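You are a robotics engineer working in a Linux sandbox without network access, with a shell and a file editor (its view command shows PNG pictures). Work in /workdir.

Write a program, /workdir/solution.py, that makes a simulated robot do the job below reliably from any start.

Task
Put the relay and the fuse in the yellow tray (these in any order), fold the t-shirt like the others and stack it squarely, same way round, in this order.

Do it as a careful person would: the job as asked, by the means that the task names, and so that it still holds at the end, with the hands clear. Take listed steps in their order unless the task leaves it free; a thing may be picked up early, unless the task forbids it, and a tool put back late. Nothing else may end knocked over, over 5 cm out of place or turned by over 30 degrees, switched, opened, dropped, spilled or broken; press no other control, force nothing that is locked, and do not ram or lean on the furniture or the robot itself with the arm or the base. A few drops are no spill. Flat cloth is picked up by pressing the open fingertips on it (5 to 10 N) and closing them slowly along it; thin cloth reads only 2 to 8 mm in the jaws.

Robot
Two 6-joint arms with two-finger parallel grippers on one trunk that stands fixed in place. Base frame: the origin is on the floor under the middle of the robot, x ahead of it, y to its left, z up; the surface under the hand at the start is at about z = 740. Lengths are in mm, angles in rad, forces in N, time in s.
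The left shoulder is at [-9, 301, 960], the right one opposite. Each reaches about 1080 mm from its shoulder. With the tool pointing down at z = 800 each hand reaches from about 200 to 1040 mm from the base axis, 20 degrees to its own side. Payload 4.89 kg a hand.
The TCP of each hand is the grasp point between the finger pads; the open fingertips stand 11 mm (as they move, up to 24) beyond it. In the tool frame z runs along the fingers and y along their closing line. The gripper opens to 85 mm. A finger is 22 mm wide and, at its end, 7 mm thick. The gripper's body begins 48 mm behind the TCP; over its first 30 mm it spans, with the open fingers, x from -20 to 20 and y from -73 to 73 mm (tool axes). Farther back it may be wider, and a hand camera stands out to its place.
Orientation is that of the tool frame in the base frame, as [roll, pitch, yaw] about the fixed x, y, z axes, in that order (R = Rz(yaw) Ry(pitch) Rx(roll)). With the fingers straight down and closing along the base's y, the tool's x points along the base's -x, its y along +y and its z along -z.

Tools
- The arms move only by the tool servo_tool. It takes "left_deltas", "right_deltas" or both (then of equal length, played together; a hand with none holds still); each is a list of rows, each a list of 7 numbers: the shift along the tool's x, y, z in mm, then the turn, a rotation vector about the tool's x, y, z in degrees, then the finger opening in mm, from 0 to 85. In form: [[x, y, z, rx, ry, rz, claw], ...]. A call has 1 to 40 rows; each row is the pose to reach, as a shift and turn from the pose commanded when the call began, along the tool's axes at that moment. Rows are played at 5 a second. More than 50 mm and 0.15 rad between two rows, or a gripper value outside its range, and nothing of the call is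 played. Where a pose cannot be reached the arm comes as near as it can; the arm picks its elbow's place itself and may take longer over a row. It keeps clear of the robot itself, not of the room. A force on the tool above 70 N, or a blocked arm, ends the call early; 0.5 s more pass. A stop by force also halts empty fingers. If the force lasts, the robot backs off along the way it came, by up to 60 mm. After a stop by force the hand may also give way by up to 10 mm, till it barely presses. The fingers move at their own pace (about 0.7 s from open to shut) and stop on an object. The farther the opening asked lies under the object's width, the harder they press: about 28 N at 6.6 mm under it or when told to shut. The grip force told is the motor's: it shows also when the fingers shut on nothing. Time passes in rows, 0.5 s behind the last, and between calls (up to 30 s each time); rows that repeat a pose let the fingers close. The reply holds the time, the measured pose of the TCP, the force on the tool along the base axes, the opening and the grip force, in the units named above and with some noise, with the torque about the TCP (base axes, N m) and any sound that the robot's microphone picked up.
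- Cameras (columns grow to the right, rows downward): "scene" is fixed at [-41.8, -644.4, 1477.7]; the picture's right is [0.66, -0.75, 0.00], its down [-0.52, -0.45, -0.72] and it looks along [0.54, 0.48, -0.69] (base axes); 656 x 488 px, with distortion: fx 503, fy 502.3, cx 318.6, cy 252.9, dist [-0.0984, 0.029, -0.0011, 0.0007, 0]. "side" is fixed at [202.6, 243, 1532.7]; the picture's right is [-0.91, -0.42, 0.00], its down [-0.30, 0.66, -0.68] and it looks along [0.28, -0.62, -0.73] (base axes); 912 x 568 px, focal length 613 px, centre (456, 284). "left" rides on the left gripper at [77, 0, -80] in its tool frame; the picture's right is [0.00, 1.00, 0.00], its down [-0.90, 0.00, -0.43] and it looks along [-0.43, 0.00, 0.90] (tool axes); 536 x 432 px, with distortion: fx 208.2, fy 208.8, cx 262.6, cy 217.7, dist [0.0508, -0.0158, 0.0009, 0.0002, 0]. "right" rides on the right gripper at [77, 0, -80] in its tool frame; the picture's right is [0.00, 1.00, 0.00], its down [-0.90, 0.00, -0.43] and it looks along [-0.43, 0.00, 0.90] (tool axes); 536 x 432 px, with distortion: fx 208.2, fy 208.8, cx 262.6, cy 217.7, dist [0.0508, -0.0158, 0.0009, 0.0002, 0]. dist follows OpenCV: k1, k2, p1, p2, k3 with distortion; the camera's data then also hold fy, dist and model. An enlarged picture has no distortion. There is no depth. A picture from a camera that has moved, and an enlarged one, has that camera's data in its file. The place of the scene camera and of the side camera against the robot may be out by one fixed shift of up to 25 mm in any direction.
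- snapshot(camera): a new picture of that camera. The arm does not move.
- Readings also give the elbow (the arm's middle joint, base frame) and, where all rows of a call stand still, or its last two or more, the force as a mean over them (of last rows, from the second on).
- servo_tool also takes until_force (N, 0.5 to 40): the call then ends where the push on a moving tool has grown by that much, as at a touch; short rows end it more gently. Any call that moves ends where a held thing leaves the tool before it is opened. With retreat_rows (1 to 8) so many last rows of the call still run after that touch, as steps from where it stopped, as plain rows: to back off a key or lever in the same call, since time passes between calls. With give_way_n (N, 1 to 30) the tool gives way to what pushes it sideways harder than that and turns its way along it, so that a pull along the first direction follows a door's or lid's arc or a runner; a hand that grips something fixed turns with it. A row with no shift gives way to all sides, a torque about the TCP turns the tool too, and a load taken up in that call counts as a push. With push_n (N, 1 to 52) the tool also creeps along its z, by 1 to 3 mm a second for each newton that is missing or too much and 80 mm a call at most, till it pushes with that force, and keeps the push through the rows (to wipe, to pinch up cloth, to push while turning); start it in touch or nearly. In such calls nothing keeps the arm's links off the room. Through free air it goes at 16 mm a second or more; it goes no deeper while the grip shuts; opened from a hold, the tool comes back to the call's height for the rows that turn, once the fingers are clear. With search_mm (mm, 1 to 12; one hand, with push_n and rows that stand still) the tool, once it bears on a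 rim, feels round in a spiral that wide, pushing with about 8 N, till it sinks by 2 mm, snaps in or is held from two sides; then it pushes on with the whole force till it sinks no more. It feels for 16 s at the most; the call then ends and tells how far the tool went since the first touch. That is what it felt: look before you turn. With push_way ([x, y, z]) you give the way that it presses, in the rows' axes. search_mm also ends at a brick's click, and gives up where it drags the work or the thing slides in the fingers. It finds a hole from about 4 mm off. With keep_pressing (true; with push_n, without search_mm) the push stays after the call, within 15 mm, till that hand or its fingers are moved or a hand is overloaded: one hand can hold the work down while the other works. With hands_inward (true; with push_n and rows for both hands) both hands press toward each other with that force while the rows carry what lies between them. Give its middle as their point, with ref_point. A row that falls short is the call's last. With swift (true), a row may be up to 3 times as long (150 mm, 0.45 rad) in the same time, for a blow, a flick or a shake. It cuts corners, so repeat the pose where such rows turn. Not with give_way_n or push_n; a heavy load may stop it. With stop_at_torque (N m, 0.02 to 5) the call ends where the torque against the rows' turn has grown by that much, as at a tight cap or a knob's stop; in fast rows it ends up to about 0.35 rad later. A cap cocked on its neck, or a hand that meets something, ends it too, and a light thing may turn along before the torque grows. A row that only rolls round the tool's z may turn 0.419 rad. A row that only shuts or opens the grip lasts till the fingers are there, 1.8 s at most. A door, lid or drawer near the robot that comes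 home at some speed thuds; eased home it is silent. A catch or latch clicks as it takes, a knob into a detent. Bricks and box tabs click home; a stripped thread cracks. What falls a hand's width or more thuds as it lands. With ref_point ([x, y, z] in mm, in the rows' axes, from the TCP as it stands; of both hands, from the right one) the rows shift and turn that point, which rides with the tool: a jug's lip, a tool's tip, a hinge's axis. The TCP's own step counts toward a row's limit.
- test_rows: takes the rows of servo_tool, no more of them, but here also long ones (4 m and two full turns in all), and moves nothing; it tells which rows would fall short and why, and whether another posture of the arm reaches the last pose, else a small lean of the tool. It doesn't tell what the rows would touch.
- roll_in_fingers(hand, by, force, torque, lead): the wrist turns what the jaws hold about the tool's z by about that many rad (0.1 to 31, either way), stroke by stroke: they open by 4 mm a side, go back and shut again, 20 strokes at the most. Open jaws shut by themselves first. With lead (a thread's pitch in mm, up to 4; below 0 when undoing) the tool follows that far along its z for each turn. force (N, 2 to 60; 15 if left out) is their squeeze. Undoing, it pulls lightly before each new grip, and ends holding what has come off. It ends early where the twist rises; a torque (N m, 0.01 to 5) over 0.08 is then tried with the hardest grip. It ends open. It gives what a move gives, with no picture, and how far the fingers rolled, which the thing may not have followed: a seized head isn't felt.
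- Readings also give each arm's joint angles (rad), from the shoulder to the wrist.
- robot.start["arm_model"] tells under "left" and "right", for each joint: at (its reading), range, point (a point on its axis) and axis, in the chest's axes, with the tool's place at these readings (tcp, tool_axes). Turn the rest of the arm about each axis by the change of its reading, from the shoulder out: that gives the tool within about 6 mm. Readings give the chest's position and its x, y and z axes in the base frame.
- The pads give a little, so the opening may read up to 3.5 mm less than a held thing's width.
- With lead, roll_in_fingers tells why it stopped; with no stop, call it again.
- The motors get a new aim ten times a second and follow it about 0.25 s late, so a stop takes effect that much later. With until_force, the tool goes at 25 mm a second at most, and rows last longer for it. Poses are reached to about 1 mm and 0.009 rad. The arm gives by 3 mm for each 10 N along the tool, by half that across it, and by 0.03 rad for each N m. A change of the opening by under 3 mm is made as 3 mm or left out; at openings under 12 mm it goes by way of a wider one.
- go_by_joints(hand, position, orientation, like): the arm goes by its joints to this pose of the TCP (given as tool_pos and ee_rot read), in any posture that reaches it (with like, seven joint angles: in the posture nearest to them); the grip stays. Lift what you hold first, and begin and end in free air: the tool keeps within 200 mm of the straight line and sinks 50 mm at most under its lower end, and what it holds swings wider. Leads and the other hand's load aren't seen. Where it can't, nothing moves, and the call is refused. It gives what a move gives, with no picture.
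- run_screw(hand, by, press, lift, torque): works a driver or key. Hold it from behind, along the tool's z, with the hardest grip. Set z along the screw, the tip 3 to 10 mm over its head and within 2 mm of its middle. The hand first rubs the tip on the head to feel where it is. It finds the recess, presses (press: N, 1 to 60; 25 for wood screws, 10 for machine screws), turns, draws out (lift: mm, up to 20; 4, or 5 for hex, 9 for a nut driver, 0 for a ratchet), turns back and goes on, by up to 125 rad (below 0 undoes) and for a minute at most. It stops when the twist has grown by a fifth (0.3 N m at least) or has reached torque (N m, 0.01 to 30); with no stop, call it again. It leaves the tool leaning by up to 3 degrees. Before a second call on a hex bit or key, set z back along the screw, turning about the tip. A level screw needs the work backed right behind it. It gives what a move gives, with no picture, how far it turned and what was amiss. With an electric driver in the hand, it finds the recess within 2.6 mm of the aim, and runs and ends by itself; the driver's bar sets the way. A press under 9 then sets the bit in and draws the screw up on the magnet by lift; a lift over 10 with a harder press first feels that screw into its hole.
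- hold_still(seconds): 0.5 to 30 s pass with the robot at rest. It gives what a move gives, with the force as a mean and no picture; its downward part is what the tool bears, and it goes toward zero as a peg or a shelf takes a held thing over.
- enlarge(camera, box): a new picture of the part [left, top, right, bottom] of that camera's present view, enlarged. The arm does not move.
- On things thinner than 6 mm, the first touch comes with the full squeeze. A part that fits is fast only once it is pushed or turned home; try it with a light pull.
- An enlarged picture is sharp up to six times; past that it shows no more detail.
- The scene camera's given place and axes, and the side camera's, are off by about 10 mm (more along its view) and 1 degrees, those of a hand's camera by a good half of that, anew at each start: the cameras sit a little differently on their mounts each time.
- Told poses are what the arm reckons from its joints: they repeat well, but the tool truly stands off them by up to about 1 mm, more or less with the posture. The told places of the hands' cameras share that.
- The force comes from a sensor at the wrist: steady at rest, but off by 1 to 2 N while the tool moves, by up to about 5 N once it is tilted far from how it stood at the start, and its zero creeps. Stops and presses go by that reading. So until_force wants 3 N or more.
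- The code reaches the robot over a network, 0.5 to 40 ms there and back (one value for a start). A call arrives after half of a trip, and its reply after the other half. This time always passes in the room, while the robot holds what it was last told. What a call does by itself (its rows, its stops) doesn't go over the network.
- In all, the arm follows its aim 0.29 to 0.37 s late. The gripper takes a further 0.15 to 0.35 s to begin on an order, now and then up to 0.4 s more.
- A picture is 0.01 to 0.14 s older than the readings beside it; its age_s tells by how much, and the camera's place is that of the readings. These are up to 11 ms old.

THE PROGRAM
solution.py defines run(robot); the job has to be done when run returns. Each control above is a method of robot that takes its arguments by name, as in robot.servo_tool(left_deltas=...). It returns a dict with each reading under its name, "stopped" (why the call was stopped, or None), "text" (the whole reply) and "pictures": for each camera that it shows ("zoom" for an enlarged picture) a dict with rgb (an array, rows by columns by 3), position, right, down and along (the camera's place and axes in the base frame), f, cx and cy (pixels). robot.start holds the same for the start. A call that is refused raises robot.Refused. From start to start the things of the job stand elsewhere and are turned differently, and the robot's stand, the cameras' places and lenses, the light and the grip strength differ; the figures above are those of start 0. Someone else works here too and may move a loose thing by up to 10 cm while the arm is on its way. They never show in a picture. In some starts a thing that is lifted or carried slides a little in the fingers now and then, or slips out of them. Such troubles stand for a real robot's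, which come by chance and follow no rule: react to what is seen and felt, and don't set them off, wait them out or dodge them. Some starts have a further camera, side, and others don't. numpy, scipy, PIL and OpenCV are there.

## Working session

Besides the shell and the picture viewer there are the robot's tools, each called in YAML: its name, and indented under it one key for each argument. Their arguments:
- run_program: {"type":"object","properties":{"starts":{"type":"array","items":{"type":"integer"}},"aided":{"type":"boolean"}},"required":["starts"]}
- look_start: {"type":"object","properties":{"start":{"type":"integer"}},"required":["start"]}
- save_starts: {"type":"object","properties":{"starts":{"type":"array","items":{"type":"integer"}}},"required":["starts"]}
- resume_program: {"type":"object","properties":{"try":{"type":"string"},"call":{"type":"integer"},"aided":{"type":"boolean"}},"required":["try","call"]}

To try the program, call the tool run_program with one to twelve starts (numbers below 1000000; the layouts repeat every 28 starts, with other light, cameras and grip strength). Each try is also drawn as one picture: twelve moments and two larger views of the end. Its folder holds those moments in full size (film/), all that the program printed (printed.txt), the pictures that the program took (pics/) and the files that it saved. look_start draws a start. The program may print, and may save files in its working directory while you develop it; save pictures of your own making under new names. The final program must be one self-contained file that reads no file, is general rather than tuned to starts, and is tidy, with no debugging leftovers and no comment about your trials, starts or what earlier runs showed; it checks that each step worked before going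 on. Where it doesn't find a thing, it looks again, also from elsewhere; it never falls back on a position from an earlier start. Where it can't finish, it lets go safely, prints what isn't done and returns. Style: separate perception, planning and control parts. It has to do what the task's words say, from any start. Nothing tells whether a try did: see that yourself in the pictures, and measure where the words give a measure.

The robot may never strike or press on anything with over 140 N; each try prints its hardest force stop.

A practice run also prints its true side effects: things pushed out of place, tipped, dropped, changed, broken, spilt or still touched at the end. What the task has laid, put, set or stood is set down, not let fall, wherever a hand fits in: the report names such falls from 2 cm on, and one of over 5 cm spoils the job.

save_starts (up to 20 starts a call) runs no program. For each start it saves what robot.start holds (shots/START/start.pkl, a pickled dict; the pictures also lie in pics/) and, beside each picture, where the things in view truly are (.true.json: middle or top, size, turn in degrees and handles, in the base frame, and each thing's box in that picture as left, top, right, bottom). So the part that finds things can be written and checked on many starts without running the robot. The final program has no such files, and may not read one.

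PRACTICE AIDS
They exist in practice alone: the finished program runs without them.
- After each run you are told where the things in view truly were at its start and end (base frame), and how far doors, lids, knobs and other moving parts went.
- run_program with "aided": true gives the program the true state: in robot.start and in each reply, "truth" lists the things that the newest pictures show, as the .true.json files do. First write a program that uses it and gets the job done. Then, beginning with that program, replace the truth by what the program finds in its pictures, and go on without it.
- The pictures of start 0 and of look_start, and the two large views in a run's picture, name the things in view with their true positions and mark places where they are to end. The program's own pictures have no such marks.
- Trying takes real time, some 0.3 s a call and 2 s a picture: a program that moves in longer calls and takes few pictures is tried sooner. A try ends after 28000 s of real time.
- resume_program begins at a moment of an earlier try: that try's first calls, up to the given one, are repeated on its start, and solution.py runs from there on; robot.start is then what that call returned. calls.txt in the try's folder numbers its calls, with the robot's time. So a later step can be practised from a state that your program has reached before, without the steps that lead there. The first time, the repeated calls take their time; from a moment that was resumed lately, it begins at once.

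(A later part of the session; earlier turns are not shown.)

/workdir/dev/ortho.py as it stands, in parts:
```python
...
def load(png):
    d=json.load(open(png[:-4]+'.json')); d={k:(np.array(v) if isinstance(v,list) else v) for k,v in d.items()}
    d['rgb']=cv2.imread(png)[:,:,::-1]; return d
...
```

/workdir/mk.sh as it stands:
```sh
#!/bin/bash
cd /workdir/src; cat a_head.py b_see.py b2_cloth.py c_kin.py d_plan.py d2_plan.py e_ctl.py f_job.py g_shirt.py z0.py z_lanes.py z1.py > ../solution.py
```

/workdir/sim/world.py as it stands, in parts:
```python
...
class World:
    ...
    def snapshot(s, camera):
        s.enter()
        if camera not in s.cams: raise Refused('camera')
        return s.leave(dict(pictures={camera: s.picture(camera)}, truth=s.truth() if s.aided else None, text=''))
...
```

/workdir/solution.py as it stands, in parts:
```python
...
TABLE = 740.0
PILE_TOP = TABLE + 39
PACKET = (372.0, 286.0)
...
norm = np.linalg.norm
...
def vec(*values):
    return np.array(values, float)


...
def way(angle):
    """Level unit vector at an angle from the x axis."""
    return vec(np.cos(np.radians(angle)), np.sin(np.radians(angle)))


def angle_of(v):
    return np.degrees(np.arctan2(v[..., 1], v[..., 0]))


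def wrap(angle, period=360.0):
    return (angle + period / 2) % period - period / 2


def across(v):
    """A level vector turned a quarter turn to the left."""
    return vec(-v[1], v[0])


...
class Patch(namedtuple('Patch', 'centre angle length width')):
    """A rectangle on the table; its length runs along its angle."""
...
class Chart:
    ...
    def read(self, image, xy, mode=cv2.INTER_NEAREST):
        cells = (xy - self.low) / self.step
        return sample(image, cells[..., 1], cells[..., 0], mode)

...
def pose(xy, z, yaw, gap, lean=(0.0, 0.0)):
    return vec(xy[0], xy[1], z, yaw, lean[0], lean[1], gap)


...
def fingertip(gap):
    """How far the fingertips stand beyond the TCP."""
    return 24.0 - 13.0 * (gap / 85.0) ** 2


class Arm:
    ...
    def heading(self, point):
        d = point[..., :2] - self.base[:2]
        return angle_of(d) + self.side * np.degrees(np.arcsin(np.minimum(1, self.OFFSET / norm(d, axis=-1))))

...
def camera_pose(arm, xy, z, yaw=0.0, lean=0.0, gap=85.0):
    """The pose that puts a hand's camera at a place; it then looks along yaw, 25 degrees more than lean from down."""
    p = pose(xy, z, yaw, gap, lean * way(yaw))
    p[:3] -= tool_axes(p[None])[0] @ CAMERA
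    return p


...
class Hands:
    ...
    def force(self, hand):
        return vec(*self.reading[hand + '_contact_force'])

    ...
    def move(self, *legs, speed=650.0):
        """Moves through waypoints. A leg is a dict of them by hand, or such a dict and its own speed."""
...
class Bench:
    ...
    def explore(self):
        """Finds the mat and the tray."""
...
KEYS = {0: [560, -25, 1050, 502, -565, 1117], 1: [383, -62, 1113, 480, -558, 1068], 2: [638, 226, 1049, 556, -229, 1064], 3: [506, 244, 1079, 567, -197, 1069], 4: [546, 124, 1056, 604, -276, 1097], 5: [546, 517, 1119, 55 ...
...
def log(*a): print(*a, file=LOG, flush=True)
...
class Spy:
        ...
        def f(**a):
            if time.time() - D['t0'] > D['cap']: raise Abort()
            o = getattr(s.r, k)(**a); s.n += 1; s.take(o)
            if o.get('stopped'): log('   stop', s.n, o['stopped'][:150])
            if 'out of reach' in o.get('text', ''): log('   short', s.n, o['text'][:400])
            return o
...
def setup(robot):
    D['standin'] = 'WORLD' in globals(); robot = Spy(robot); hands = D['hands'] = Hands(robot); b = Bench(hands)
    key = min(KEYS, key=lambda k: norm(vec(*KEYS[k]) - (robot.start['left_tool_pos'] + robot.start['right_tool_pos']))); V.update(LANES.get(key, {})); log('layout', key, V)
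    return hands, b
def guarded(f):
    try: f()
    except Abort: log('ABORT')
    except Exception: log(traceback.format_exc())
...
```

```bash
cd /workdir; cat sim/world.py | head -270; cat runs/016*/log.txt | head -40; python3 -c "
import json
L=json.load(open('sim/layouts.json'))
for k,v in L.items(): print(k,v['near'],v['y0'],[round(x) for x in v['tray']],[round(x) for x in v['pile']],v['heap'])"
```

```text
"""Stand-in robot + scene for debugging program logic."""
import os, json, glob, pickle, time, numpy as np, cv2
from scipy.spatial.transform import Rotation as Rot
import cloth as C
from cloth import N, F, P, U, ORIGIN
V = lambda *a: np.array(a, float); Z = V(0, 0, 1); SIDE = {'left': 1, 'right': -1}; norm = np.linalg.norm
NEAR = {**dict.fromkeys((6, 15, 20, 24, 25, 26), 190), **dict.fromkeys((0, 1, 5, 22), 240), 4: 290, 18: 290, **dict.fromkeys((7, 8, 10, 16, 19, 23), 390), **dict.fromkeys((14, 17, 27), 440), **dict.fromkeys((2, 11, 12, 13, 21), 490), 9: 540, 3: 590}
def Rz(d): a = np.radians(d); return np.array([[np.cos(a), -np.sin(a), 0], [np.sin(a), np.cos(a), 0], [0, 0, 1]])
def ext(g): return 24 - 13 * (g / 85) ** 2
def arm(h, p, R):
    b = V(60, 420 * SIDE[h], 960); tz = R[:, 2]; W = p - 242 * tz; dd = (W - b)[:2]; rr = norm(dd)
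    a = np.arctan2(dd[1], dd[0]) + SIDE[h] * np.arcsin(min(1, 134 / rr)); d = V(np.cos(a), np.sin(a), 0); n = V(-d[1], d[0], 0)
    u = np.cross(tz, n); s = norm(u); u /= max(s, 1e-9); W1 = W - 100 * u; r, z = (W1 - b) @ d, W1[2] - 960; L = np.hypot(r, z)
    spin = np.degrees(np.arctan2(-R[:, 1] @ u, -R[:, 0] @ u))
    el = np.arctan2(z, r) + np.arccos(np.clip((425 ** 2 + L * L - 392 ** 2) / (850 * L), -1, 1)); E = b + 425 * (np.cos(el) * d + np.sin(el) * Z); i = -SIDE[h] * n
    why = 'too far' if L > 811 else 'too near' if L < 200 or (r < 230 and W1[2] < 900) else 'spin' if abs(spin) > 170 else 'wrist' if s < .2 else 'body' if abs((E + 138 * i)[1]) < 130 and (E + 138 * i)[0] < 30 or abs(E[1]) < 230 and E[0] < -100 else None
    caps = [(b + 138 * i, E + 138 * i, 62), (E + 138 * i, E, 60), (E, W1 - 127 * i, 45), (W1 - 165 * i, W1 - 30 * i, 42), (W1 - 30 * u, W - 30 * u, 42), (W - 25 * tz, p - 85 * tz, 42), (p + R @ V(77, -12, -90), p + R @ V(77, 12, -90), 20)]
    return dict(why=why, L=L, spin=spin, caps=caps, elbow=E, q1=a)
def segdist(a, b, c, d):
    u, v, w = b - a, d - c, a - c; A, B, Cc, D, E = u @ u + 1e-9, u @ v, v @ v + 1e-9, u @ w, v @ w; den = A * Cc - B * B
    s = min(max((B * E - Cc * D) / den, 0), 1) if den > 1e-6 else 0; t = min(max((B * s + E) / Cc, 0), 1); s = min(max((B * t - D) / A, 0), 1)
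    return norm(w + s * u - t * v)
def spheres(g):
    e = ext(g); S = []
    for s in (1, -1): S += [(5, s * (g / 2 + 5), e - 5, 6), (-5, s * (g / 2 + 5), e - 5, 6), (0, s * (g / 2 + 7), e - 18, 8), (0, s * (g / 2 + 9), e - 34, 10), (0, s * (g * .3 + 30), -42, 16)]
    return np.array(S + [(0, 0, -84, 36), (0, 0, -135, 40), (0, 0, -190, 40), (77, 0, -92, 22), (0, 0, -245, 48)])
def boxmesh(c, R, size):
    v = np.array([[x, y, z] for x in (-.5, .5) for y in (-.5, .5) for z in (-.5, .5)]) * size; Q = [(0, 1, 3, 2), (4, 6, 7, 5), (0, 4, 5, 1), (2, 3, 7, 6), (0, 2, 6, 4), (1, 5, 7, 3)]
    vs = np.array([v[i] for q in Q for i in q]) @ R.T + c; ns = np.repeat(np.array([[-1, 0, 0], [1, 0, 0], [0, -1, 0], [0, 1, 0], [0, 0, -1], [0, 0, 1]]), 4, 0) @ R.T
    return vs, ns, np.array([[4 * k, 4 * k + a, 4 * k + a + 1] for k in range(6) for a in (1, 2)])
def cylmesh(a, b, r, n=10, m=4):
    z = (b - a) / norm(b - a); x = np.cross(z, V(.3, .5, .8)); x /= norm(x); y = np.cross(z, x); t = np.arange(n) * 2 * np.pi / n; ring = np.outer(np.cos(t), x) + np.outer(np.sin(t), y)
    vs = [a + 0 * ring] + [a + (b - a) * k / m + r * ring for k in range(m + 1)] + [b + 0 * ring]; ns = [-z + 0 * ring] + [ring] * (m + 1) + [z + 0 * ring]
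    return np.vstack(vs), np.vstack(ns), np.array([t for k in range(m + 2) for i in range(n) for t in ((k * n + i, k * n + (i + 1) % n, k * n + n + i), (k * n + (i + 1) % n, k * n + n + (i + 1) % n, k * n + n + i))])
def gridmesh(c, R, w, l, n=8):
    g = np.array([[x, y, 0] for x in np.linspace(-l / 2, l / 2, n + 1) for y in np.linspace(-w / 2, w / 2, n + 1)]); m = n + 1
    return g @ R.T + c, np.tile(Z, (len(g), 1)), np.array([t for i in range(n) for j in range(n) for t in ((i * m + j, i * m + j + 1, i * m + m + j), (i * m + j + 1, i * m + m + j + 1, i * m + m + j))]), g
class Refused(Exception): pass
class Hand: pass
class World:
    Refused = Refused
    def __init__(s, start, out=None, aided=False, mu=.6, heap=None, top_only=0., **ck):
        s.rng = rng = np.random.RandomState(start); k = start % 28; s.out = out; s.aided = aided; s.t = 0; s.calls = 0; s.notes = []; s.awake_t = 0; s.frames = []; s.next_frame = 0; s.top_only = top_only
        st = pickle.load(open(f'/workdir/shots/{k}/start.pkl', 'rb')); th = {}
        for f in glob.glob(f'/workdir/shots/{k}/pics/*.true.json'):
            for t in json.load(open(f))['things']: th.setdefault(t['name'], {}).update(t)
        lay = json.load(open('/workdir/sim/layouts.json'))[str(k)]; s.near, s.y0, s.pile = lay['near'], lay['y0'], lay['pile']; s.tray = lay['tray']
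        s.things = {n: dict(p=V(*lay[n][:2], 740 + sz[2] / 2), R=Rz(lay[n][2]), size=V(*sz), held=None) for n, sz in (('relay', (28, 22, 36)), ('fuse', (22, 22, 50)))}
        s.c = C.Cloth(**ck); C.box(0, (s.near + 1000, -250, 640), (2000, 3000, 200), 0, 12, mu); C.box(1, (*s.pile[:2], 729), (372, 286, 100), s.pile[2], 12, mu * 1.2)
        C.box(2, (*s.tray[:2], 720), (130, 170, 100), s.tray[2], 10, .4); C.box(3, (s.near + 810, -250, 1200), (200, 3000, 2000), 0, 12, .4)
        s.reels = [(s.near + 610, s.y0 + 30, (225, 225, 225)), (s.near + 580, s.y0 - 900, (190, 30, 30)), (s.near + 560, s.y0 - 990, (50, 50, 55)), (s.near + 650, s.y0 - 1010, (200, 190, 30))]
        for i in (0, 1): C.box(4 + i, (*s.reels[i][:2], 736), (66, 66, 100), 0, 25, .4)
        hp = np.load(f'/workdir/sim/heap{start % 4 if heap is None else heap}.npy') if heap != -1 else None
        if hp is not None: s.c.set(hp @ Rz(rng.uniform(0, 360) if heap != 4 else 0).T + V(*lay['heap'], 0))
        s.h = {}; s.quiet = 0; s.att = []
        for n in SIDE:
            h = s.h[n] = Hand(); h.n = n; h.p = V(*st[n + '_tool_pos']); h.R = Rot.from_euler('xyz', st[n + '_ee_rot']).as_matrix(); h.g = h.gc = h.ga = 85.; h.F = V(0, 0, 0); h.cp, h.cR = h.p.copy(), h.R.copy(); h.state = 'open'; h.layers = 0; h.thing = None; h.press = 0; h.ghost = None
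            h.err = (rng.randn(3) * 2.5, Rot.from_rotvec(rng.randn(3) * .0045).as_matrix())
        s.cams = {n: {a: b for a, b in p.items() if a != 'rgb'} for n, p in st['pictures'].items()}; s.rays = {}; s.clear = 1e9; s.tension = 0; C.BT[:] = 0
        s.texture(); s.start = s.reply(); s.start.update({k: st[k] for k in ('chest position', 'chest axes', 'arm_model')}); s.start['pictures'] = {n: s.picture(n, False) for n in s.cams}; s.cpu = time.process_time()
    def note(s, t):
        if not any(n[1][:18] == t[:18] and s.t - n[0] < 3 for n in s.notes): s.notes.append((round(s.t, 1), t))
    def floor(s, p):
        q = Rz(-s.pile[2]) @ (p - V(*s.pile[:2], 0))
        if abs(q[0]) < 186 and abs(q[1]) < 143: return 779.
        q = Rz(-s.tray[2]) @ (p - V(*s.tray[:2], 0))
        if abs(q[0]) < 65 and abs(q[1]) < 85: return 744. if abs(q[0]) < 58 and abs(q[1]) < 78 else 770.
        return 740. if p[0] > s.near else 0.
    def hits(s, o, d, lo, hi):
        x = s.c.x; t = s.c.tri; m = norm(x[t[:, 0]] - o - d * (lo + hi) / 2, axis=1) < 45 + (hi - lo) / 2; t = t[m]; a = x[t[:, 0]]; e1 = x[t[:, 1]] - a; e2 = x[t[:, 2]] - a
        pv = np.cross(d, e2); det = (e1 * pv).sum(1) + 1e-12; tv = o - a; u = (tv * pv).sum(1) / det; qv = np.cross(tv, e1); v = qv @ d / det; k = (e2 * qv).sum(1) / det
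        return [(t[i], V(1 - u[i] - v[i], u[i], v[i]), k[i]) for i in np.argsort(k) if u[i] >= 0 and v[i] >= 0 and u[i] + v[i] <= 1 and lo < k[i] < hi]
    def grasp(s, h):
        if h.state == 'open' and h.gc < 8 and h.g < h.g0 - 1:
            h.state = 'closing'; h.pinched = 0
            for sg in (1, -1):
                tip = h.p + h.R @ V(0, sg * (h.g / 2 + 3), ext(h.g)); gap = tip[2] - 11 * abs(h.R[2, 0]) - s.floor(tip); hs = s.hits(tip, -Z, -14, gap + 16)
                if gap < 3 + 2.2 * len(hs) and hs:
                    if s.rng.rand() < s.top_only: hs = hs[:1]
                    for i, (t, b, k) in enumerate(hs): s.att.append(dict(h=h, t=t, b=b, sg=sg, loc=V(0, sg * (1 + 1.5 * (len(hs) - 1 - i)), -2 - (len(hs) - 1 - i) * 2.6), k=0, p0=b @ s.c.x[t])); h.pinched += 1
        if h.state == 'closing' and h.g < 14:
            h.state = 'shut'; h.layers = 0
            for x in (-7, 7):
                for z in (20, 6, -8):
                    hs = s.hits(h.p + h.R @ V(x, 0, z), h.R[:, 1], -16, 16); h.layers = max(h.layers, len(hs))
                    for i, (t, b, k) in enumerate(hs): s.att.append(dict(h=h, t=t, b=b, sg=0, loc=V(x, (i - (len(hs) - 1) / 2) * 2.6, z), k=0, p0=b @ s.c.x[t]))
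            h.layers = max(h.layers, h.pinched); s.reattach()
        if h.state != 'open' and h.gc > h.g + 1 and h.g > 2 * h.layers + 5: h.state = 'open'; h.ghost = h.p.copy(); h.layers = 0; s.att = [a for a in s.att if a['h'] is not h]; s.reattach()
        if h.state == 'open' and h.gc >= h.g: h.g0 = h.g
    def reattach(s):
        C.NEAR[:] = 0
        for a in s.att: C.NEAR[a['t']] = 1
    def tick(s, aim):
        dt = .02; s.t += dt; sp = []; old = []
        for n, h in s.h.items():
            S = spheres(h.g); old.append(S[:, :3] @ h.R.T + h.p); p, R, g = aim[n]; k = dt / .12
            h.cp += (p - h.cp) * k; h.R = h.R @ Rot.from_rotvec(Rot.from_matrix(h.R.T @ R).as_rotvec() * k).as_matrix(); h.gc = g
            low = 0. if h.state != 'shut' else 2. * h.layers
            for t in s.things.values():
                q = h.R.T @ (t['p'] - h.cp)
                if t['held'] is h or (t['held'] is None and abs(q[0]) < 18 and abs(q[1]) < h.g / 2 and -15 < q[2] < ext(h.g) + t['size'][2] / 2 - 5 and h.g > 15):
                    w = 22. if t['size'][2] > 40 else abs(h.R[:, 1] @ t['R']) @ t['size']; w = min(w, 28); low = max(low, w - 1)
                    if t['held'] is None and h.g <= w and g < w: t['held'] = h; q[1] = 0; t['loc'] = (q, h.R.T @ t['R']); h.thing = t
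                    if t['held'] is h:
                        t['p'] = h.p + h.R @ t['loc'][0]; t['R'] = h.R @ t['loc'][1]
                        if h.g > w + 1:
                            t['held'] = h.thing = None; z = s.floor(t['p']) + t['size'][2] / 2
                            if t['p'][2] - z > 10: s.note(f'DROP {t["p"][2] - z:.0f}')
                            t['p'][2] = z
            h.g += np.clip(max(g, low) - h.g, -2.4, 2.4); S = spheres(h.g); pen = 0
            if h.cp[2] < 900:
                for x in (-11, 11):
                    for y in (-1, 1): tip = h.cp + h.R @ V(x, y * (h.g / 2 + 3), ext(h.g)); pen = max(pen, s.floor(tip) + 3.5 - tip[2])
                if h.thing: q = h.cp + h.R @ h.thing['loc'][0]; pen = max(pen, s.floor(q) + h.thing['size'][2] / 2 - q[2])
            h.press = pen / .3; h.ghost = None if h.ghost is None or norm(h.ghost - h.p) > 70 else h.ghost; h.p = h.cp + Z * pen; sp.append(S[:, :3] @ h.R.T + h.p)
            if h.press > 40: s.note(f'PRESS {n} {h.press:.0f}')
            if h.thing is None: s.grasp(h)
        old = np.vstack(old); sp = np.vstack(sp); x = P[:s.c.n, :3]; moved = abs(sp - old).max(1) > .004; lo, hi = x.min(0) + ORIGIN - 50, x.max(0) + ORIGIN + 50
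        m = moved & (sp > lo).all(1) & (sp < hi).all(1); rad = np.tile(spheres(0)[:, 3], 2)
        if s.att or (m.any() and (norm(x[None] + ORIGIN - sp[m][:, None], axis=2).min(1) < rad[m] + 14).any()): s.quiet = 0
        if s.quiet < 15:
            s.awake_t += dt; N[C.NS] = len(sp); C.SP[:len(sp), :3] = old - ORIGIN; C.SV[:len(sp), :3] = (sp - old) / dt; C.SR[:len(sp)] = rad * np.concatenate([np.r_[[h.ghost is None] * 10, [1] * 5] for h in s.h.values()]); N[C.NA] = n = min(len(s.att), 200)
            for i, a in enumerate(s.att[:n]):
                h = a['h']; loc = a['loc'] + (V(0, a['sg'] * max(h.g - 2 * h.layers, 0) / 2, ext(h.g)) if a['sg'] else 0); tg = h.p + h.R @ loc
                if a['k'] == 0: a['off'] = a['p0'] - tg; a['at'] = a['p0']
                a['k'] += 1; tg = tg + a['off'] * max(0, 1 - a['k'] / 8); C.AI[i] = a['t']; C.AB[i, :3] = a['b']; C.AP[i, :3] = a['at'] - ORIGIN; C.AV[i, :3] = (tg - a['at']) / dt; a['at'] = tg
            C.AF[:n] = 0; C.step20ms(); s.quiet = s.quiet + 1 if np.percentile(norm(U[:s.c.n], axis=1), 98) < 3 else 0
            for h in s.h.values():
                h.F = .8 * h.F - .2 * sum((C.AF[i, :3] for i, a in enumerate(s.att[:n]) if a['h'] is h), V(0, 0, 0)) * (.15 / s.c.n) / C.DT ** 2 / 50 / 1000
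                if norm(h.F) > 20: s.note(f'TENSION {norm(h.F):.0f}')
            if C.BT[2:].any(): s.note('cloth on ' + ('tray' if C.BT[2] else 'wall' if C.BT[3] else 'reel')); C.BT[:] = 0
        if round(s.t / dt) % 10 == 0: s.check()
        if s.out and s.t >= s.next_frame and s.quiet < 15: s.frames.append(s.film()); s.next_frame = s.t + s.film_dt
    film_dt = 1.5
    def bodies(s, h): return arm(h.n, h.p, h.R)['caps'] + [(h.p + h.R @ V(0, y * (h.g * .3 + 30), -45), h.p + h.R @ V(0, y * (h.g / 2 + 4), ext(h.g) - 12), 13) for y in (-1, 1)]
    def check(s):
        a, b = (s.bodies(h) for h in s.h.values())
        d = min((segdist(p[0], p[1], q[0], q[1]) - p[2] - q[2], i, j) for i, p in enumerate(a) for j, q in enumerate(b) if norm(p[1] - q[1]) < 700) if norm(s.h['left'].p - s.h['right'].p) < 690 else (999,); s.clear = min(s.clear, d[0])
        if d[0] < 15: s.note(f'ARMS CLOSE {d[0]:.0f} {d[1:]}')
        for n, caps in (('left', a), ('right', b)):
            for i, (p, q, r) in enumerate(caps):
                for e in (p, q):
                    if i < 7 and e[2] - r < s.floor(e) + 12: s.note(f'LOW {n} part {i} {e[2] - r:.0f}')
                    if e[0] + r > s.near + 690: s.note(f'WALL {n} part {i}')
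    def reply(s, stopped=None, text=''):
        o = dict(clock=round(s.t, 1), stopped=stopped, text=text)
        for n, h in s.h.items():
            o.update({n + '_tool_pos': h.p.round(1).tolist(), n + '_ee_rot': Rot.from_matrix(h.R).as_euler('xyz').round(3).tolist(), n + '_contact_force': (h.F + Z * h.press + s.rng.randn(3) * .3).round(1).tolist(), n + '_moment': [0., 0., 0.], n + '_finger_gap': round(h.g, 1), n + '_grip_force': 20. if h.g > h.gc + .5 or h.gc < 1 else 0., n + '_elbow': arm(n, h.p, h.R)['elbow'].tolist()})
        if s.aided: o['truth'] = s.truth()
        return o
    def truth(s):
        x = s.c.x; return [dict(name='orange t-shirt', centre=x.mean(0).round().tolist(), top_z=x[:, 2].max(), own_corners=x[s.c.corners].round().tolist(), neck=x[s.c.neck].round().tolist()), dict(name='yellow tray', centre=[*s.tray[:2], 755], yaw=s.tray[2])] + [dict(name=n, centre=t['p'].tolist(), yaw=np.degrees(np.arctan2(t['R'][1, 0], t['R'][0, 0]))) for n, t in s.things.items()]
    def aim(s): return {n: (h.ap if hasattr(h, 'ap') else h.cp.copy(), h.aR if hasattr(h, 'aR') else h.R, h.ga) for n, h in s.h.items()}
    def idle(s, t):
        a = s.aim()
        for _ in range(int(round(t / .02))): s.tick(a)
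    def enter(s): s.calls += 1; s.idle(min(time.process_time() - s.cpu, 30) + .02)
    def leave(s, o): s.cpu = time.process_time(); return o
< truncated lines 159-161 >
...ne, swift=False, until_force=None, push_n=None, retreat_rows=0):
        s.enter(); a0 = s.aim(); rows = {n: np.array(d, float) for n, d in (('left', left_deltas), ('right', right_deltas)) if d is not None}; m = {len(d) for d in rows.values()}
        if len(m) != 1 or not 1 <= min(m) <= 40: raise Refused('rows')
        way = [a0]; text = ''; k = 3 if swift else 1
        for i in range(min(m)):
            w = dict(a0)
            for n, d in rows.items():
                p, R, _ = a0[n]; w[n] = (p + R @ d[i, :3], R @ Rot.from_rotvec(d[i, 3:6], degrees=True).as_matrix(), d[i, 6]); rv = Rot.from_matrix(way[-1][n][1].T @ w[n][1]).as_rotvec()
                if norm(w[n][0] - way[-1][n][0]) > 50 * k or norm(rv) > .15 * k or not 0 <= d[i, 6] <= 85: raise Refused(f'step {n} {i} {norm(w[n][0] - way[-1][n][0])} {norm(rv)}')
                why = arm(n, *w[n][:2])['why']
                if why and not text: text = f'{n} hand out of reach: {why}'; s.note(f'SHORT {n} {why} {w[n][0].round()}'); good = i
            way.append(w)
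        if text: way = way[:good + 1]
        f0 = {n: h.F + Z * h.press for n, h in s.h.items()}; stopped = None; q = [a0] * 9
        for a, b in zip(way, way[1:] + [way[-1]]):
            dur = .2 if a is not b else .5
            if until_force: dur = max(dur, max(norm(a[n][0] - b[n][0]) for n in a) / 25)
            if a is not b and all(norm(a[n][0] - b[n][0]) < .01 for n in a): dur = max(dur, min(1.8, max(abs(s.h[n].g - b[n][2]) / 120 + .6 * (abs(a[n][2] - b[n][2]) > 1) for n in a)))
            st = int(round(dur / .02)); rv = {n: Rot.from_matrix(a[n][1].T @ b[n][1]).as_rotvec() for n in a}
            for j in range(1, st + 1):
                t = j / st; q.append({n: (a[n][0] + t * (b[n][0] - a[n][0]), a[n][1] @ Rot.from_rotvec(t * rv[n]).as_matrix(), b[n][2]) for n in a}); s.tick(q.pop(0))
                df = max(norm(h.F + Z * h.press - f0[n]) for n, h in s.h.items() if n in rows)
                if df > 70 or (until_force and df > until_force): stopped = 'force'; break
            if stopped: break
        for n, h in s.h.items(): h.ap, h.aR, h.ga = (h.p.copy(), h.R.copy(), q[0][n][2]) if stopped else way[-1][n]
        if stopped: s.idle(.5)
        return s.leave(s.reply(stopped, text))
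    def texture(s):
        p = s.c.pat; s.tex = []
        for L in (0, 1):
            im = np.ones((760, 900), 'f4'); u = np.linspace(-1, 1, 40); pts = lambda a: np.round(np.array(a) * 16 + (450 * 16, 20 * 16)).astype('i4')
            cv2.polylines(im, [pts(np.c_[u * (p['neck'] + 18), p['length'] - (p['drop'][L] + 18) * np.sqrt(1 - u * u) ** 1.3])], False, .7, 3, cv2.LINE_8, 4)
            cv2.polylines(im, [pts([(-p['w'], 22), (p['w'], 22)])] + [pts([(g * p['w'], p['pit']), (g * p['w'], p['shoulder'])]) for g in (1, -1)], False, .8, 2, cv2.LINE_8, 4); s.tex.append(im)
        s.tex = np.hstack(s.tex)
    def meshes(s, skip=None):
        M = []; add = lambda m, col: M.append((m[0], m[1], m[2], np.tile(V(*col), (len(m[0]), 1)), 0))
        x = s.c.x
        for L in (1, -1):
            t = s.c.tri[s.c.tl == L]; fn = np.cross(x[t[:, 1]] - x[t[:, 0]], x[t[:, 2]] - x[t[:, 0]]); vn = np.stack([np.bincount(t.ravel(), np.repeat(fn[:, k], 3), len(x)) for k in range(3)], 1)
            M.append((x, vn / (norm(vn, axis=1)[:, None] + 1e-9), t, np.c_[s.c.uv + (450 + 900 * (L < 0), 20), np.zeros(len(x))], 1))
        R = Rz(s.pile[2]); add(boxmesh(V(*s.pile[:2], 749) + R @ V(-8, 12, 0), Rz(s.pile[2] + 2), V(372, 286, 18)), (190, 92, 42)); add(boxmesh(V(*s.pile[:2], 769), R, V(372, 286, 19)), (150, 70, 30))
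        g = gridmesh(V(*s.pile[:2], 779), R, 286, 372); M.append((*g[:3], np.c_[450 - g[3][:, 1], 20 + s.c.pat['length'] - 186 + g[3][:, 0], g[3][:, 2]], 1))
        R = Rz(s.tray[2]); c = V(*s.tray[:2], 0); add(boxmesh(c + Z * 742, R, V(130, 170, 4)), (240, 205, 50))
        for g in (1, -1): add(boxmesh(c + R @ V(g * 62.5, 0, 755), R, V(5, 170, 30)), (235, 195, 30)); add(boxmesh(c + R @ V(0, g * 82.5, 755), R, V(130, 5, 30)), (235, 195, 30))
        for x, y, col in s.reels: add(cylmesh(V(x, y, 740), V(x, y, 782), 29, m=1), col); add(cylmesh(V(x, y, 782), V(x, y, 786), 36, m=1), (60, 60, 65))
        t = s.things['relay']; add(boxmesh(t['p'], t['R'], t['size']), (175, 25, 35)); add(boxmesh(t['p'] + t['R'][:, 2] * 18, t['R'], V(20, 14, 1)), (230, 230, 230))
        t = s.things['fuse']; z = t['R'][:, 2]; add(cylmesh(t['p'] - 25 * z, t['p'] + 12 * z, 11, m=1), (228, 228, 222)); add(cylmesh(t['p'] + 12 * z, t['p'] + 25 * z, 6, m=1), (200, 200, 200))
        for n, h in s.h.items():
            for i, (a, b, r) in enumerate(arm(n, h.p, h.R)['caps']):
                if not (n == skip and i == 6): add(cylmesh(a, b + (h.R[:, 2] * 37 if i == 5 else 0), r - 5, m=6), (205, 205, 205) if i in (0, 2) else (55, 55, 58))
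            for y in (1, -1):
                add(boxmesh(h.p + h.R @ V(0, y * (h.g / 2 + 3.5), ext(h.g) - 19), h.R, V(22, 7, 38)), (45, 45, 45)); add(cylmesh(h.p + h.R @ V(0, y * (h.g / 2 + 8), ext(h.g) - 38), h.p + h.R @ V(0, y * (h.g * .25 + 35), -62), 13, m=2), (40, 40, 40))
        return M
    def render(s, cam, W, H, skip=None):
        pos, B = cam['position'], np.array([cam['right'], cam['down'], cam['along']]); f, fy = cam['f'], cam.get('fy', cam['f']); dist = np.array(cam.get('dist', np.zeros(5)), float); key = (W, H, f, cam['cx'])
        if key not in s.rays:
            px = np.stack(np.meshgrid(np.arange(W), np.arange(H)), -1).astype('f4'); r = cv2.undistortPoints(px.reshape(-1, 1, 2), np.array([[f, 0, cam['cx']], [0, fy, cam['cy']], [0, 0, 1]]), dist).reshape(H, W, 2); s.rays[key] = np.dstack([r, np.ones((H, W), 'f4')])
        d = s.rays[key] @ B.astype('f4'); tt = (740 - pos[2]) / np.minimum(d[..., 2], -1e-4); X, Y = pos[0] + tt * d[..., 0], pos[1] + tt * d[..., 1]; tw = (s.near + 710 - pos[0]) / np.maximum(d[..., 0], 1e-4)
        idx = np.where(tw < tt, 0, np.where(X < s.near, 1, np.where(Y > s.y0 + 90, 2, np.where(Y < s.y0 - 1110, 3, 4)))); idx[(idx == 1) & (d[..., 2] > -.1)] = 0
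        img = np.array([(200, 198, 190), (90, 88, 82), (225, 205, 160), (185, 135, 75), (108, 145, 185)], 'f4')[idx]; C.ZB[:W * H] = (1 / np.where(idx == 1, 3000, np.minimum(np.minimum(tt, tw), 3000))).ravel(); C.IA[:W * H, 3] = -1
        n = m = 0
        for v, vn, t, a, kind in s.meshes(skip):
            q = (v - pos) @ B.T; z = np.maximum(q[:, 2], 1); x, y = q[:, 0] / z, q[:, 1] / z; r2 = np.minimum(x * x + y * y, 3.2); k = 1 + dist[0] * r2 + dist[1] * r2 * r2; e = n + len(v)
            C.RV[n:e, 0] = cam['cx'] + f * (x * k + 2 * dist[2] * x * y + dist[3] * (r2 + 2 * x * x)); C.RV[n:e, 1] = cam['cy'] + fy * (y * k + dist[2] * (r2 + 2 * y * y) + 2 * dist[3] * x * y); C.RV[n:e, 2] = np.where(q[:, 2] > 8, 1 / z, -1)
            C.RA[n:e, :3] = vn; C.RA[n:e, 3] = kind; C.RB[n:e, :3] = a; C.RT[m:m + len(t)] = t + n; n = e; m += len(t)
        C.RN[:3] = m, W, H; C.raster(); A = C.IA[:W * H].reshape(H, W, 4); Bf = C.IB[:W * H].reshape(H, W, 4); z = 1 / C.ZB[:W * H].reshape(H, W); hit = A[..., 3] > -.5; cl = A[..., 3] > .5
        tex = cv2.remap(s.tex, np.ascontiguousarray(Bf[..., 0]), np.ascontiguousarray(Bf[..., 1]), cv2.INTER_LINEAR, borderMode=cv2.BORDER_REPLICATE)
        img[hit] = Bf[hit, :3]; img[cl] = tex[cl, None] * np.array((222, 118, 60), 'f4'); nn = A[hit, :3]; nn = nn * -np.sign((nn * d[hit]).sum(1))[:, None]; img[hit] *= (.72 + .3 * (nn @ V(-.35, .2, .91)))[:, None]
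        ao = sum(np.clip((z - cv2.erode(z, np.ones((k, k)))) / (z / f * k) - .8, 0, 1) * (z - cv2.erode(z, np.ones((k, k))) < 90) for k in (3, 7, 13)); img *= (1 - .14 * cv2.blur(ao.astype('f4'), (2, 2)))[..., None]
        return np.clip(cv2.GaussianBlur(img, (0, 0), .6), 0, 255).astype('u1')
    def camera(s, n):
        c = dict(s.cams[n]); true = c
        if n in s.h:
            h = s.h[n]; B = np.array([[0, 1, 0], [-.9026, 0, -.4305], [-.4305, 0, .9026]]) @ h.R.T; c.update(position=h.p + h.R @ V(77, 0, -80), right=B[0], down=B[1], along=B[2]); B = h.err[1] @ B
            true = dict(c, position=c['position'] + h.R @ h.err[0], right=B[0], down=B[1], along=B[2])
        c['age_s'] = .05; return c, {k: np.array(v) if isinstance(v, list) else v for k, v in true.items()}
    def save(s, name, c):
        if s.out: cv2.imwrite(f'{s.out}/pics/{s.calls:03d}_{name}.png', c['rgb'][..., ::-1]); json.dump({k: np.array(v).tolist() for k, v in c.items() if k != 'rgb'}, open(f'{s.out}/pics/{s.calls:03d}_{name}.json', 'w'))
        return c
    def picture(s, n, save=True):
        c, true = s.camera(n); c['rgb'] = s.render(true, *{'scene': (656, 488), 'side': (912, 568)}.get(n, (536, 432)), n); return s.save(n, c) if save else c
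    def snapshot(s, camera):
        s.enter()
        if camera not in s.cams: raise Refused('camera')
        return s.leave(dict(pictures={camera: s.picture(camera)}, truth=s.truth() if s.aided else None, text=''))
    def enlarge(s, camera, box):
        s.enter(); c, true = s.camera(camera); k = min(536 / (box[2] - box[0]), 434 / (box[3] - box[1]))
        for x in (c, true): x.pop('dist', None); x.pop('fy', None); x.update(f=s.cams[camera]['f'] * k, cx=268 + (s.cams[camera]['cx'] - (box[0] + box[2]) / 2) * k, cy=217 + (s.cams[camera]['cy'] - (box[1] + box[3]) / 2) * k)
        c['rgb'] = s.render(true, 536, 434, camera); return s.leave(dict(pictures={'zoom': s.save('zoom', c)}, truth=s.truth() if s.aided else None, text=''))
    def view(s, eye, at, f, W, H, up=Z):
        a = (at - eye) / norm(at - eye); r = np.cross(a, up); r /= norm(r); return s.render(dict(position=eye, right=r, down=np.cross(a, r), along=a, f=f, cx=W / 2, cy=H / 2), W, H)
    def film(s):
        c = V(s.near + 330, s.y0 - 500, 740); hi = s.c.x[:, 2].max() > 1050
        im = s.view(c + V(370, 1250, 800), c + V(0, 0, 420), 340, 300, 260) if hi else s.view(c + V(350, 0, 950), c + V(-20, 0, 0), 285, 300, 260, V(-1, 0, 0))
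        cv2.putText(im, f'{s.t:.1f} #{s.calls}', (3, 12), 0, .42, (0, 0, 0), 1); return im
    def verdict(s):
        q = (s.c.x - V(*s.pile[:2], 779)) @ Rz(s.pile[2]); lo, hi = q.min(0), q.max(0); e = np.r_[hi[0] - 186, -186 - lo[0], hi[1] - 143, -143 - lo[1]]
        m = np.zeros((400, 400), 'u1'); [cv2.fillConvexPoly(m, t, 1) for t in np.round(q[s.c.tri, :2] / 2 + 200).astype('i4')]; rect = cv2.minAreaRect(q[:, :2].astype('f4'))
        fr = s.c.near((0, s.c.pat['length'] - 150), 1); bk = s.c.near((0, s.c.pat['length'] - 150), -1); up = q[fr, 2] > q[bk, 2]; fill = m.sum() * 4 / (rect[1][0] * rect[1][1])
        tray = [bool(abs(Rz(-s.tray[2]) @ (t['p'] - V(*s.tray[:2], 0)))[:2].max() < 70) for t in s.things.values()]
        ok = abs(e).max() <= 25 and abs(e[0] + e[1]) <= 25 and abs(e[2] + e[3]) <= 25 and up and q[s.c.neck, 0] > 120 and abs(q[s.c.neck, 1]) < 30 and fill > .88
        return dict(ok=bool(ok), edges=e.round().tolist(), top=round(hi[2]), fill=float(round(fill, 2)), front=bool(up), neck=q[s.c.neck, :2].round().tolist(), tray=tray, t=round(s.t), awake=round(s.awake_t), clear=round(s.clear))
keys ['stopped', 'text', 'clock', 'chest position', 'chest axes', 'truth', 'pictures', 'arm_model'] 1798280551.870509
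layout 18 {'slow': True}
Patch(centre=array([ 569.5, -694.5]), angle=np.float64(-3.584919188188958), length=372.0, width=286.0)
    [([564.0, -697.0, 769.0], -93.0), ([580.0, -698.0, 749.0], -96.0)] 13
[#11 t=12.7 real=22] pushed |
      ~ 684,-238,795 610,-290,741 660,-244,741 732,-367,741 696,-287,744 top 873
[-0.1  1.4  0.6]
Patch(centre=array([ 569.5, -694.5]), angle=np.float64(-3.584919188188958), length=372.0, width=286.0)
    [([561.0, -808.0, 769.0], -92.0), ([577.0, -808.0, 749.0], -94.0)] 29
   stop 15 stopped in row 13 (right hand): the force on the tool passed its limit at 70 N (the readings are from after the stop); the commanded pose is now the m
Traceback (most recent call last):
  File "solution.py", line 1474, in guarded
    try: f()
         ~^^
  File "solution.py", line 1511, in job
    b.travel({'right': [shifted(p, 90)]}, 880, [({'right': [p]}, 200)])
    ~~~~~~~~^^^^^^^^^^^^^^^^^^^^^^^^^^^^^^^^^^^^^^^^^^^^^^^^^^^^^^^^^^^
  File "solution.py", line 861, in travel
    hands.move(*best[1], *then)
    ~~~~~~~~~~^^^^^^^^^^^^^^^^^
  File "solution.py", line 1459, in move2
    try: _move(s, *legs, **k)
         ~~~~~^^^^^^^^^^^^^^^
  File "solution.py", line 792, in move
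    self.run(*stages)
    ~~~~~~~~^^^^^^^^^
  File "solution.py", line 776, in run
    raise Trouble('a move was cut short: %s' % why)
<run_path>.Trouble: a move was cut short: stopped in row 13 (right hand): the force on the tool passed its limit at 70 N (the readings are from after the stop); the commanded pose is now the measured one

end 1798280584.1834912
keys ['stopped', 'text', 'clock', 'chest position', 'chest axes', 'truth', 'pictures', 'arm_model'] 1798280554.2507517
layout 2 {'shoulder': (192, 22, False)}
Patch(centre=array([ 713.3, -663.1]), angle=np.float64(-3.2456113992096776), length=372.0, width=286.0)
    [([712.0, -662.0, 769.0], -92.0), ([729.0, -662.0, 749.0], -95.0)] 12
[#11 t=11.2 real=21] pushed |
      ~ 889,-188,795 798,-194,741 865,-180,741 862,-323,741 873,-236,744 top 873
[0.5 1.9 0.9]
Patch(centre=array([ 713.3, -663.1]), angle=np.float64(-3.2456113992096776), length=372.0, width=286.0)
    [([708.0, -775.0, 769.0], -91.0), ([725.0, -775.0, 749.0], -94.0)] 28
0 240 -45 [539, -43, -90] [531, -853, 1] [533.0, -529.0]
1 240 -45 [540, -44, -90] [491, -885, -6] [562.0, -547.0]
2 490 205 [787, 203, -90] [709, -665, -3] [885.0, -199.0]
3 590 255 [888, 255, -90] [815, -667, -3] [956.0, -98.0]
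4 290 205 [476, 185, -84] [569, -700, 1] [611.0, -171.0]
5 240 355 [412, 225, -134] [485, -541, 9] [618.0, -68.0]
6 190 205 [492, 204, -91] [380, -680, 0] [570.0, -234.0]
7 390 205 [690, 201, -90] [668, -633, -2] [754.0, -235.0]
8 390 505 [549, 427, -92] [623, -372, -6] [746.0, 93.0]
9 540 255 [744, 166, -174] [821, -646, 4] [826.0, -227.0]
10 390 -195 [688, -196, -90] [636, -1019, -8] [752.0, -612.0]
11 490 -195 [785, -196, -90] [764, -1036, 6] [860.0, -689.0]
12 490 255 [789, 256, -90] [737, -548, -15] [878.0, -174.0]
13 490 355 [608, 403, -173] [767, -449, 4] [840.0, -154.0]
14 440 255 [553, 296, -61] [658, -562, -1] [833.0, -137.0]
15 190 105 [491, 106, -90] [421, -745, -4] [493.0, -345.0]
16 390 205 [690, 205, -90] [649, -675, 6] [716.0, -181.0]
17 440 255 [735, 253, -90] [689, -593, 3] [727.0, -170.0]
18 290 205 [591, 205, -90] [563, -693, -4] [687.0, -250.0]
19 390 305 [686, 306, -90] [673, -500, 0] [779.0, -174.0]
20 190 205 [490, 204, -90] [469, -712, 3] [530.0, -185.0]
21 490 205 [793, 204, -90] [761, -716, 3] [849.0, -161.0]
22 240 255 [537, 253, -90] [503, -576, 1] [590.0, -113.0]
23 390 205 [688, 204, -90] [652, -599, -7] [697.0, -220.0]
24 190 205.0 [490, 205, -90] [435, -715, 0] [588.0, -281.0]
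25 190 105.0 [490, 105, -90] [462, -753, -11] [517.0, -272.0]
26 190 305.0 [490, 305, -90] [428, -547, 1] [561.0, -129.0]
27 440 179.0 [580, 179, -5] [686, -702, 0] [798.0, -227.0]
```

```bash
cd /workdir; cat > src/z2.py <<'EOF'

def run(robot):
    hands, b = setup(robot)
    key = min(KEYS, key=lambda k: norm(vec(*KEYS[k]) - (robot.start['left_tool_pos'] + robot.start['right_tool_pos'])))
    c, slant0, gap = {2: (135, 0, 85), 18: (180, 0, 85), 16: (235, 0, 85), 22: (135, 15, 85), 7: (200, 15, 85), 23: (160, 0, 0)}[key]
    log('c', c, slant0, gap)
    def truth():
        o = robot.snapshot(camera='right'); T = sorted([t for t in o['truth'] if 'folded' in t['name']], key=lambda t: t['centre'][2])
        log('   truth', [(t['centre'], wrap(t['yaw'] + 90)) for t in T], round(time.time() - D['t0']))
        return Patch(vec(*T[0]['centre'][:2]), wrap(T[0]['yaw'] + 90), *PACKET)
    def job():
        b.explore(); arm = b.arms['right']
        def see():
            b.travel({'right': [camera_pose(arm, b.pile.centre - (25, 0), PILE_TOP + 460, 0, -10)]}); b.pile = truth()
        see()
        for side, off, travel in ((1, -125, 110), (3, -125, 150), (2, 80, 90), (0, 80, 100), (3, 0, 60), (1, 125, 100)):
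            P = b.pile; n = way(P.angle + 90 * side); h = PACKET[side % 2] / 2; t = across(n)
            slant = -slant0 * np.sign(off); f = way(angle_of(-n) + slant); r = n * h + t * off; e = r[0] * f[1] - r[1] * f[0]
            yaw0 = angle_of(-n); head = arm.heading(P.centre + r); rate = np.degrees(e / c ** 2)
            mid = yaw0 + rate * travel / 2; yaw0 = yaw0 - mid + head + wrap(mid - head) if abs(wrap(mid - head)) < 120 else yaw0 - mid + head + wrap(mid - head, 180)
            def hand(cen, turn, back=0, z=0):
                nn = way(P.angle + 90 * side + turn); tip = cen + nn * (h + 10 + back) + across(nn) * off
                return pose(tip + nn * fingertip(gap) * way(22)[1], TABLE + 8 + fingertip(gap) * way(22)[0] + z, yaw0 + turn, gap, -22 * nn)
            cen, turn, W = P.centre.copy(), 0, []
            for k in range(10):
                cen = cen + travel / 10 * way(angle_of(f) + turn + rate * travel / 20); turn += rate * travel / 10; W.append(hand(cen, turn))
            log('push', side, off, travel, 'expect', cen.round(), round(P.angle + turn), 'yaw', round(yaw0))
            try:
                b.travel({'right': [hand(P.centre, 0, 35, 90)]}, 880, [({'right': [hand(P.centre, 0, 35)]}, 200)])
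                hands.move({'right': [hand(P.centre, 0)] + W}, speed=130); log('   F', hands.force('right'))
                if side == 3: robot.snapshot(camera='scene')
                hands.move({'right': [hand(cen, turn, 20), hand(cen, turn, 20, 90)]}, speed=200)
            except Trouble as t: log('TROUBLE', t)
            see()
    guarded(job)
EOF
./mk.sh; cat src/z2.py >> solution.py; python3 -c "import ast;ast.parse(open('solution.py').read())"
```

```text
(no output)
```

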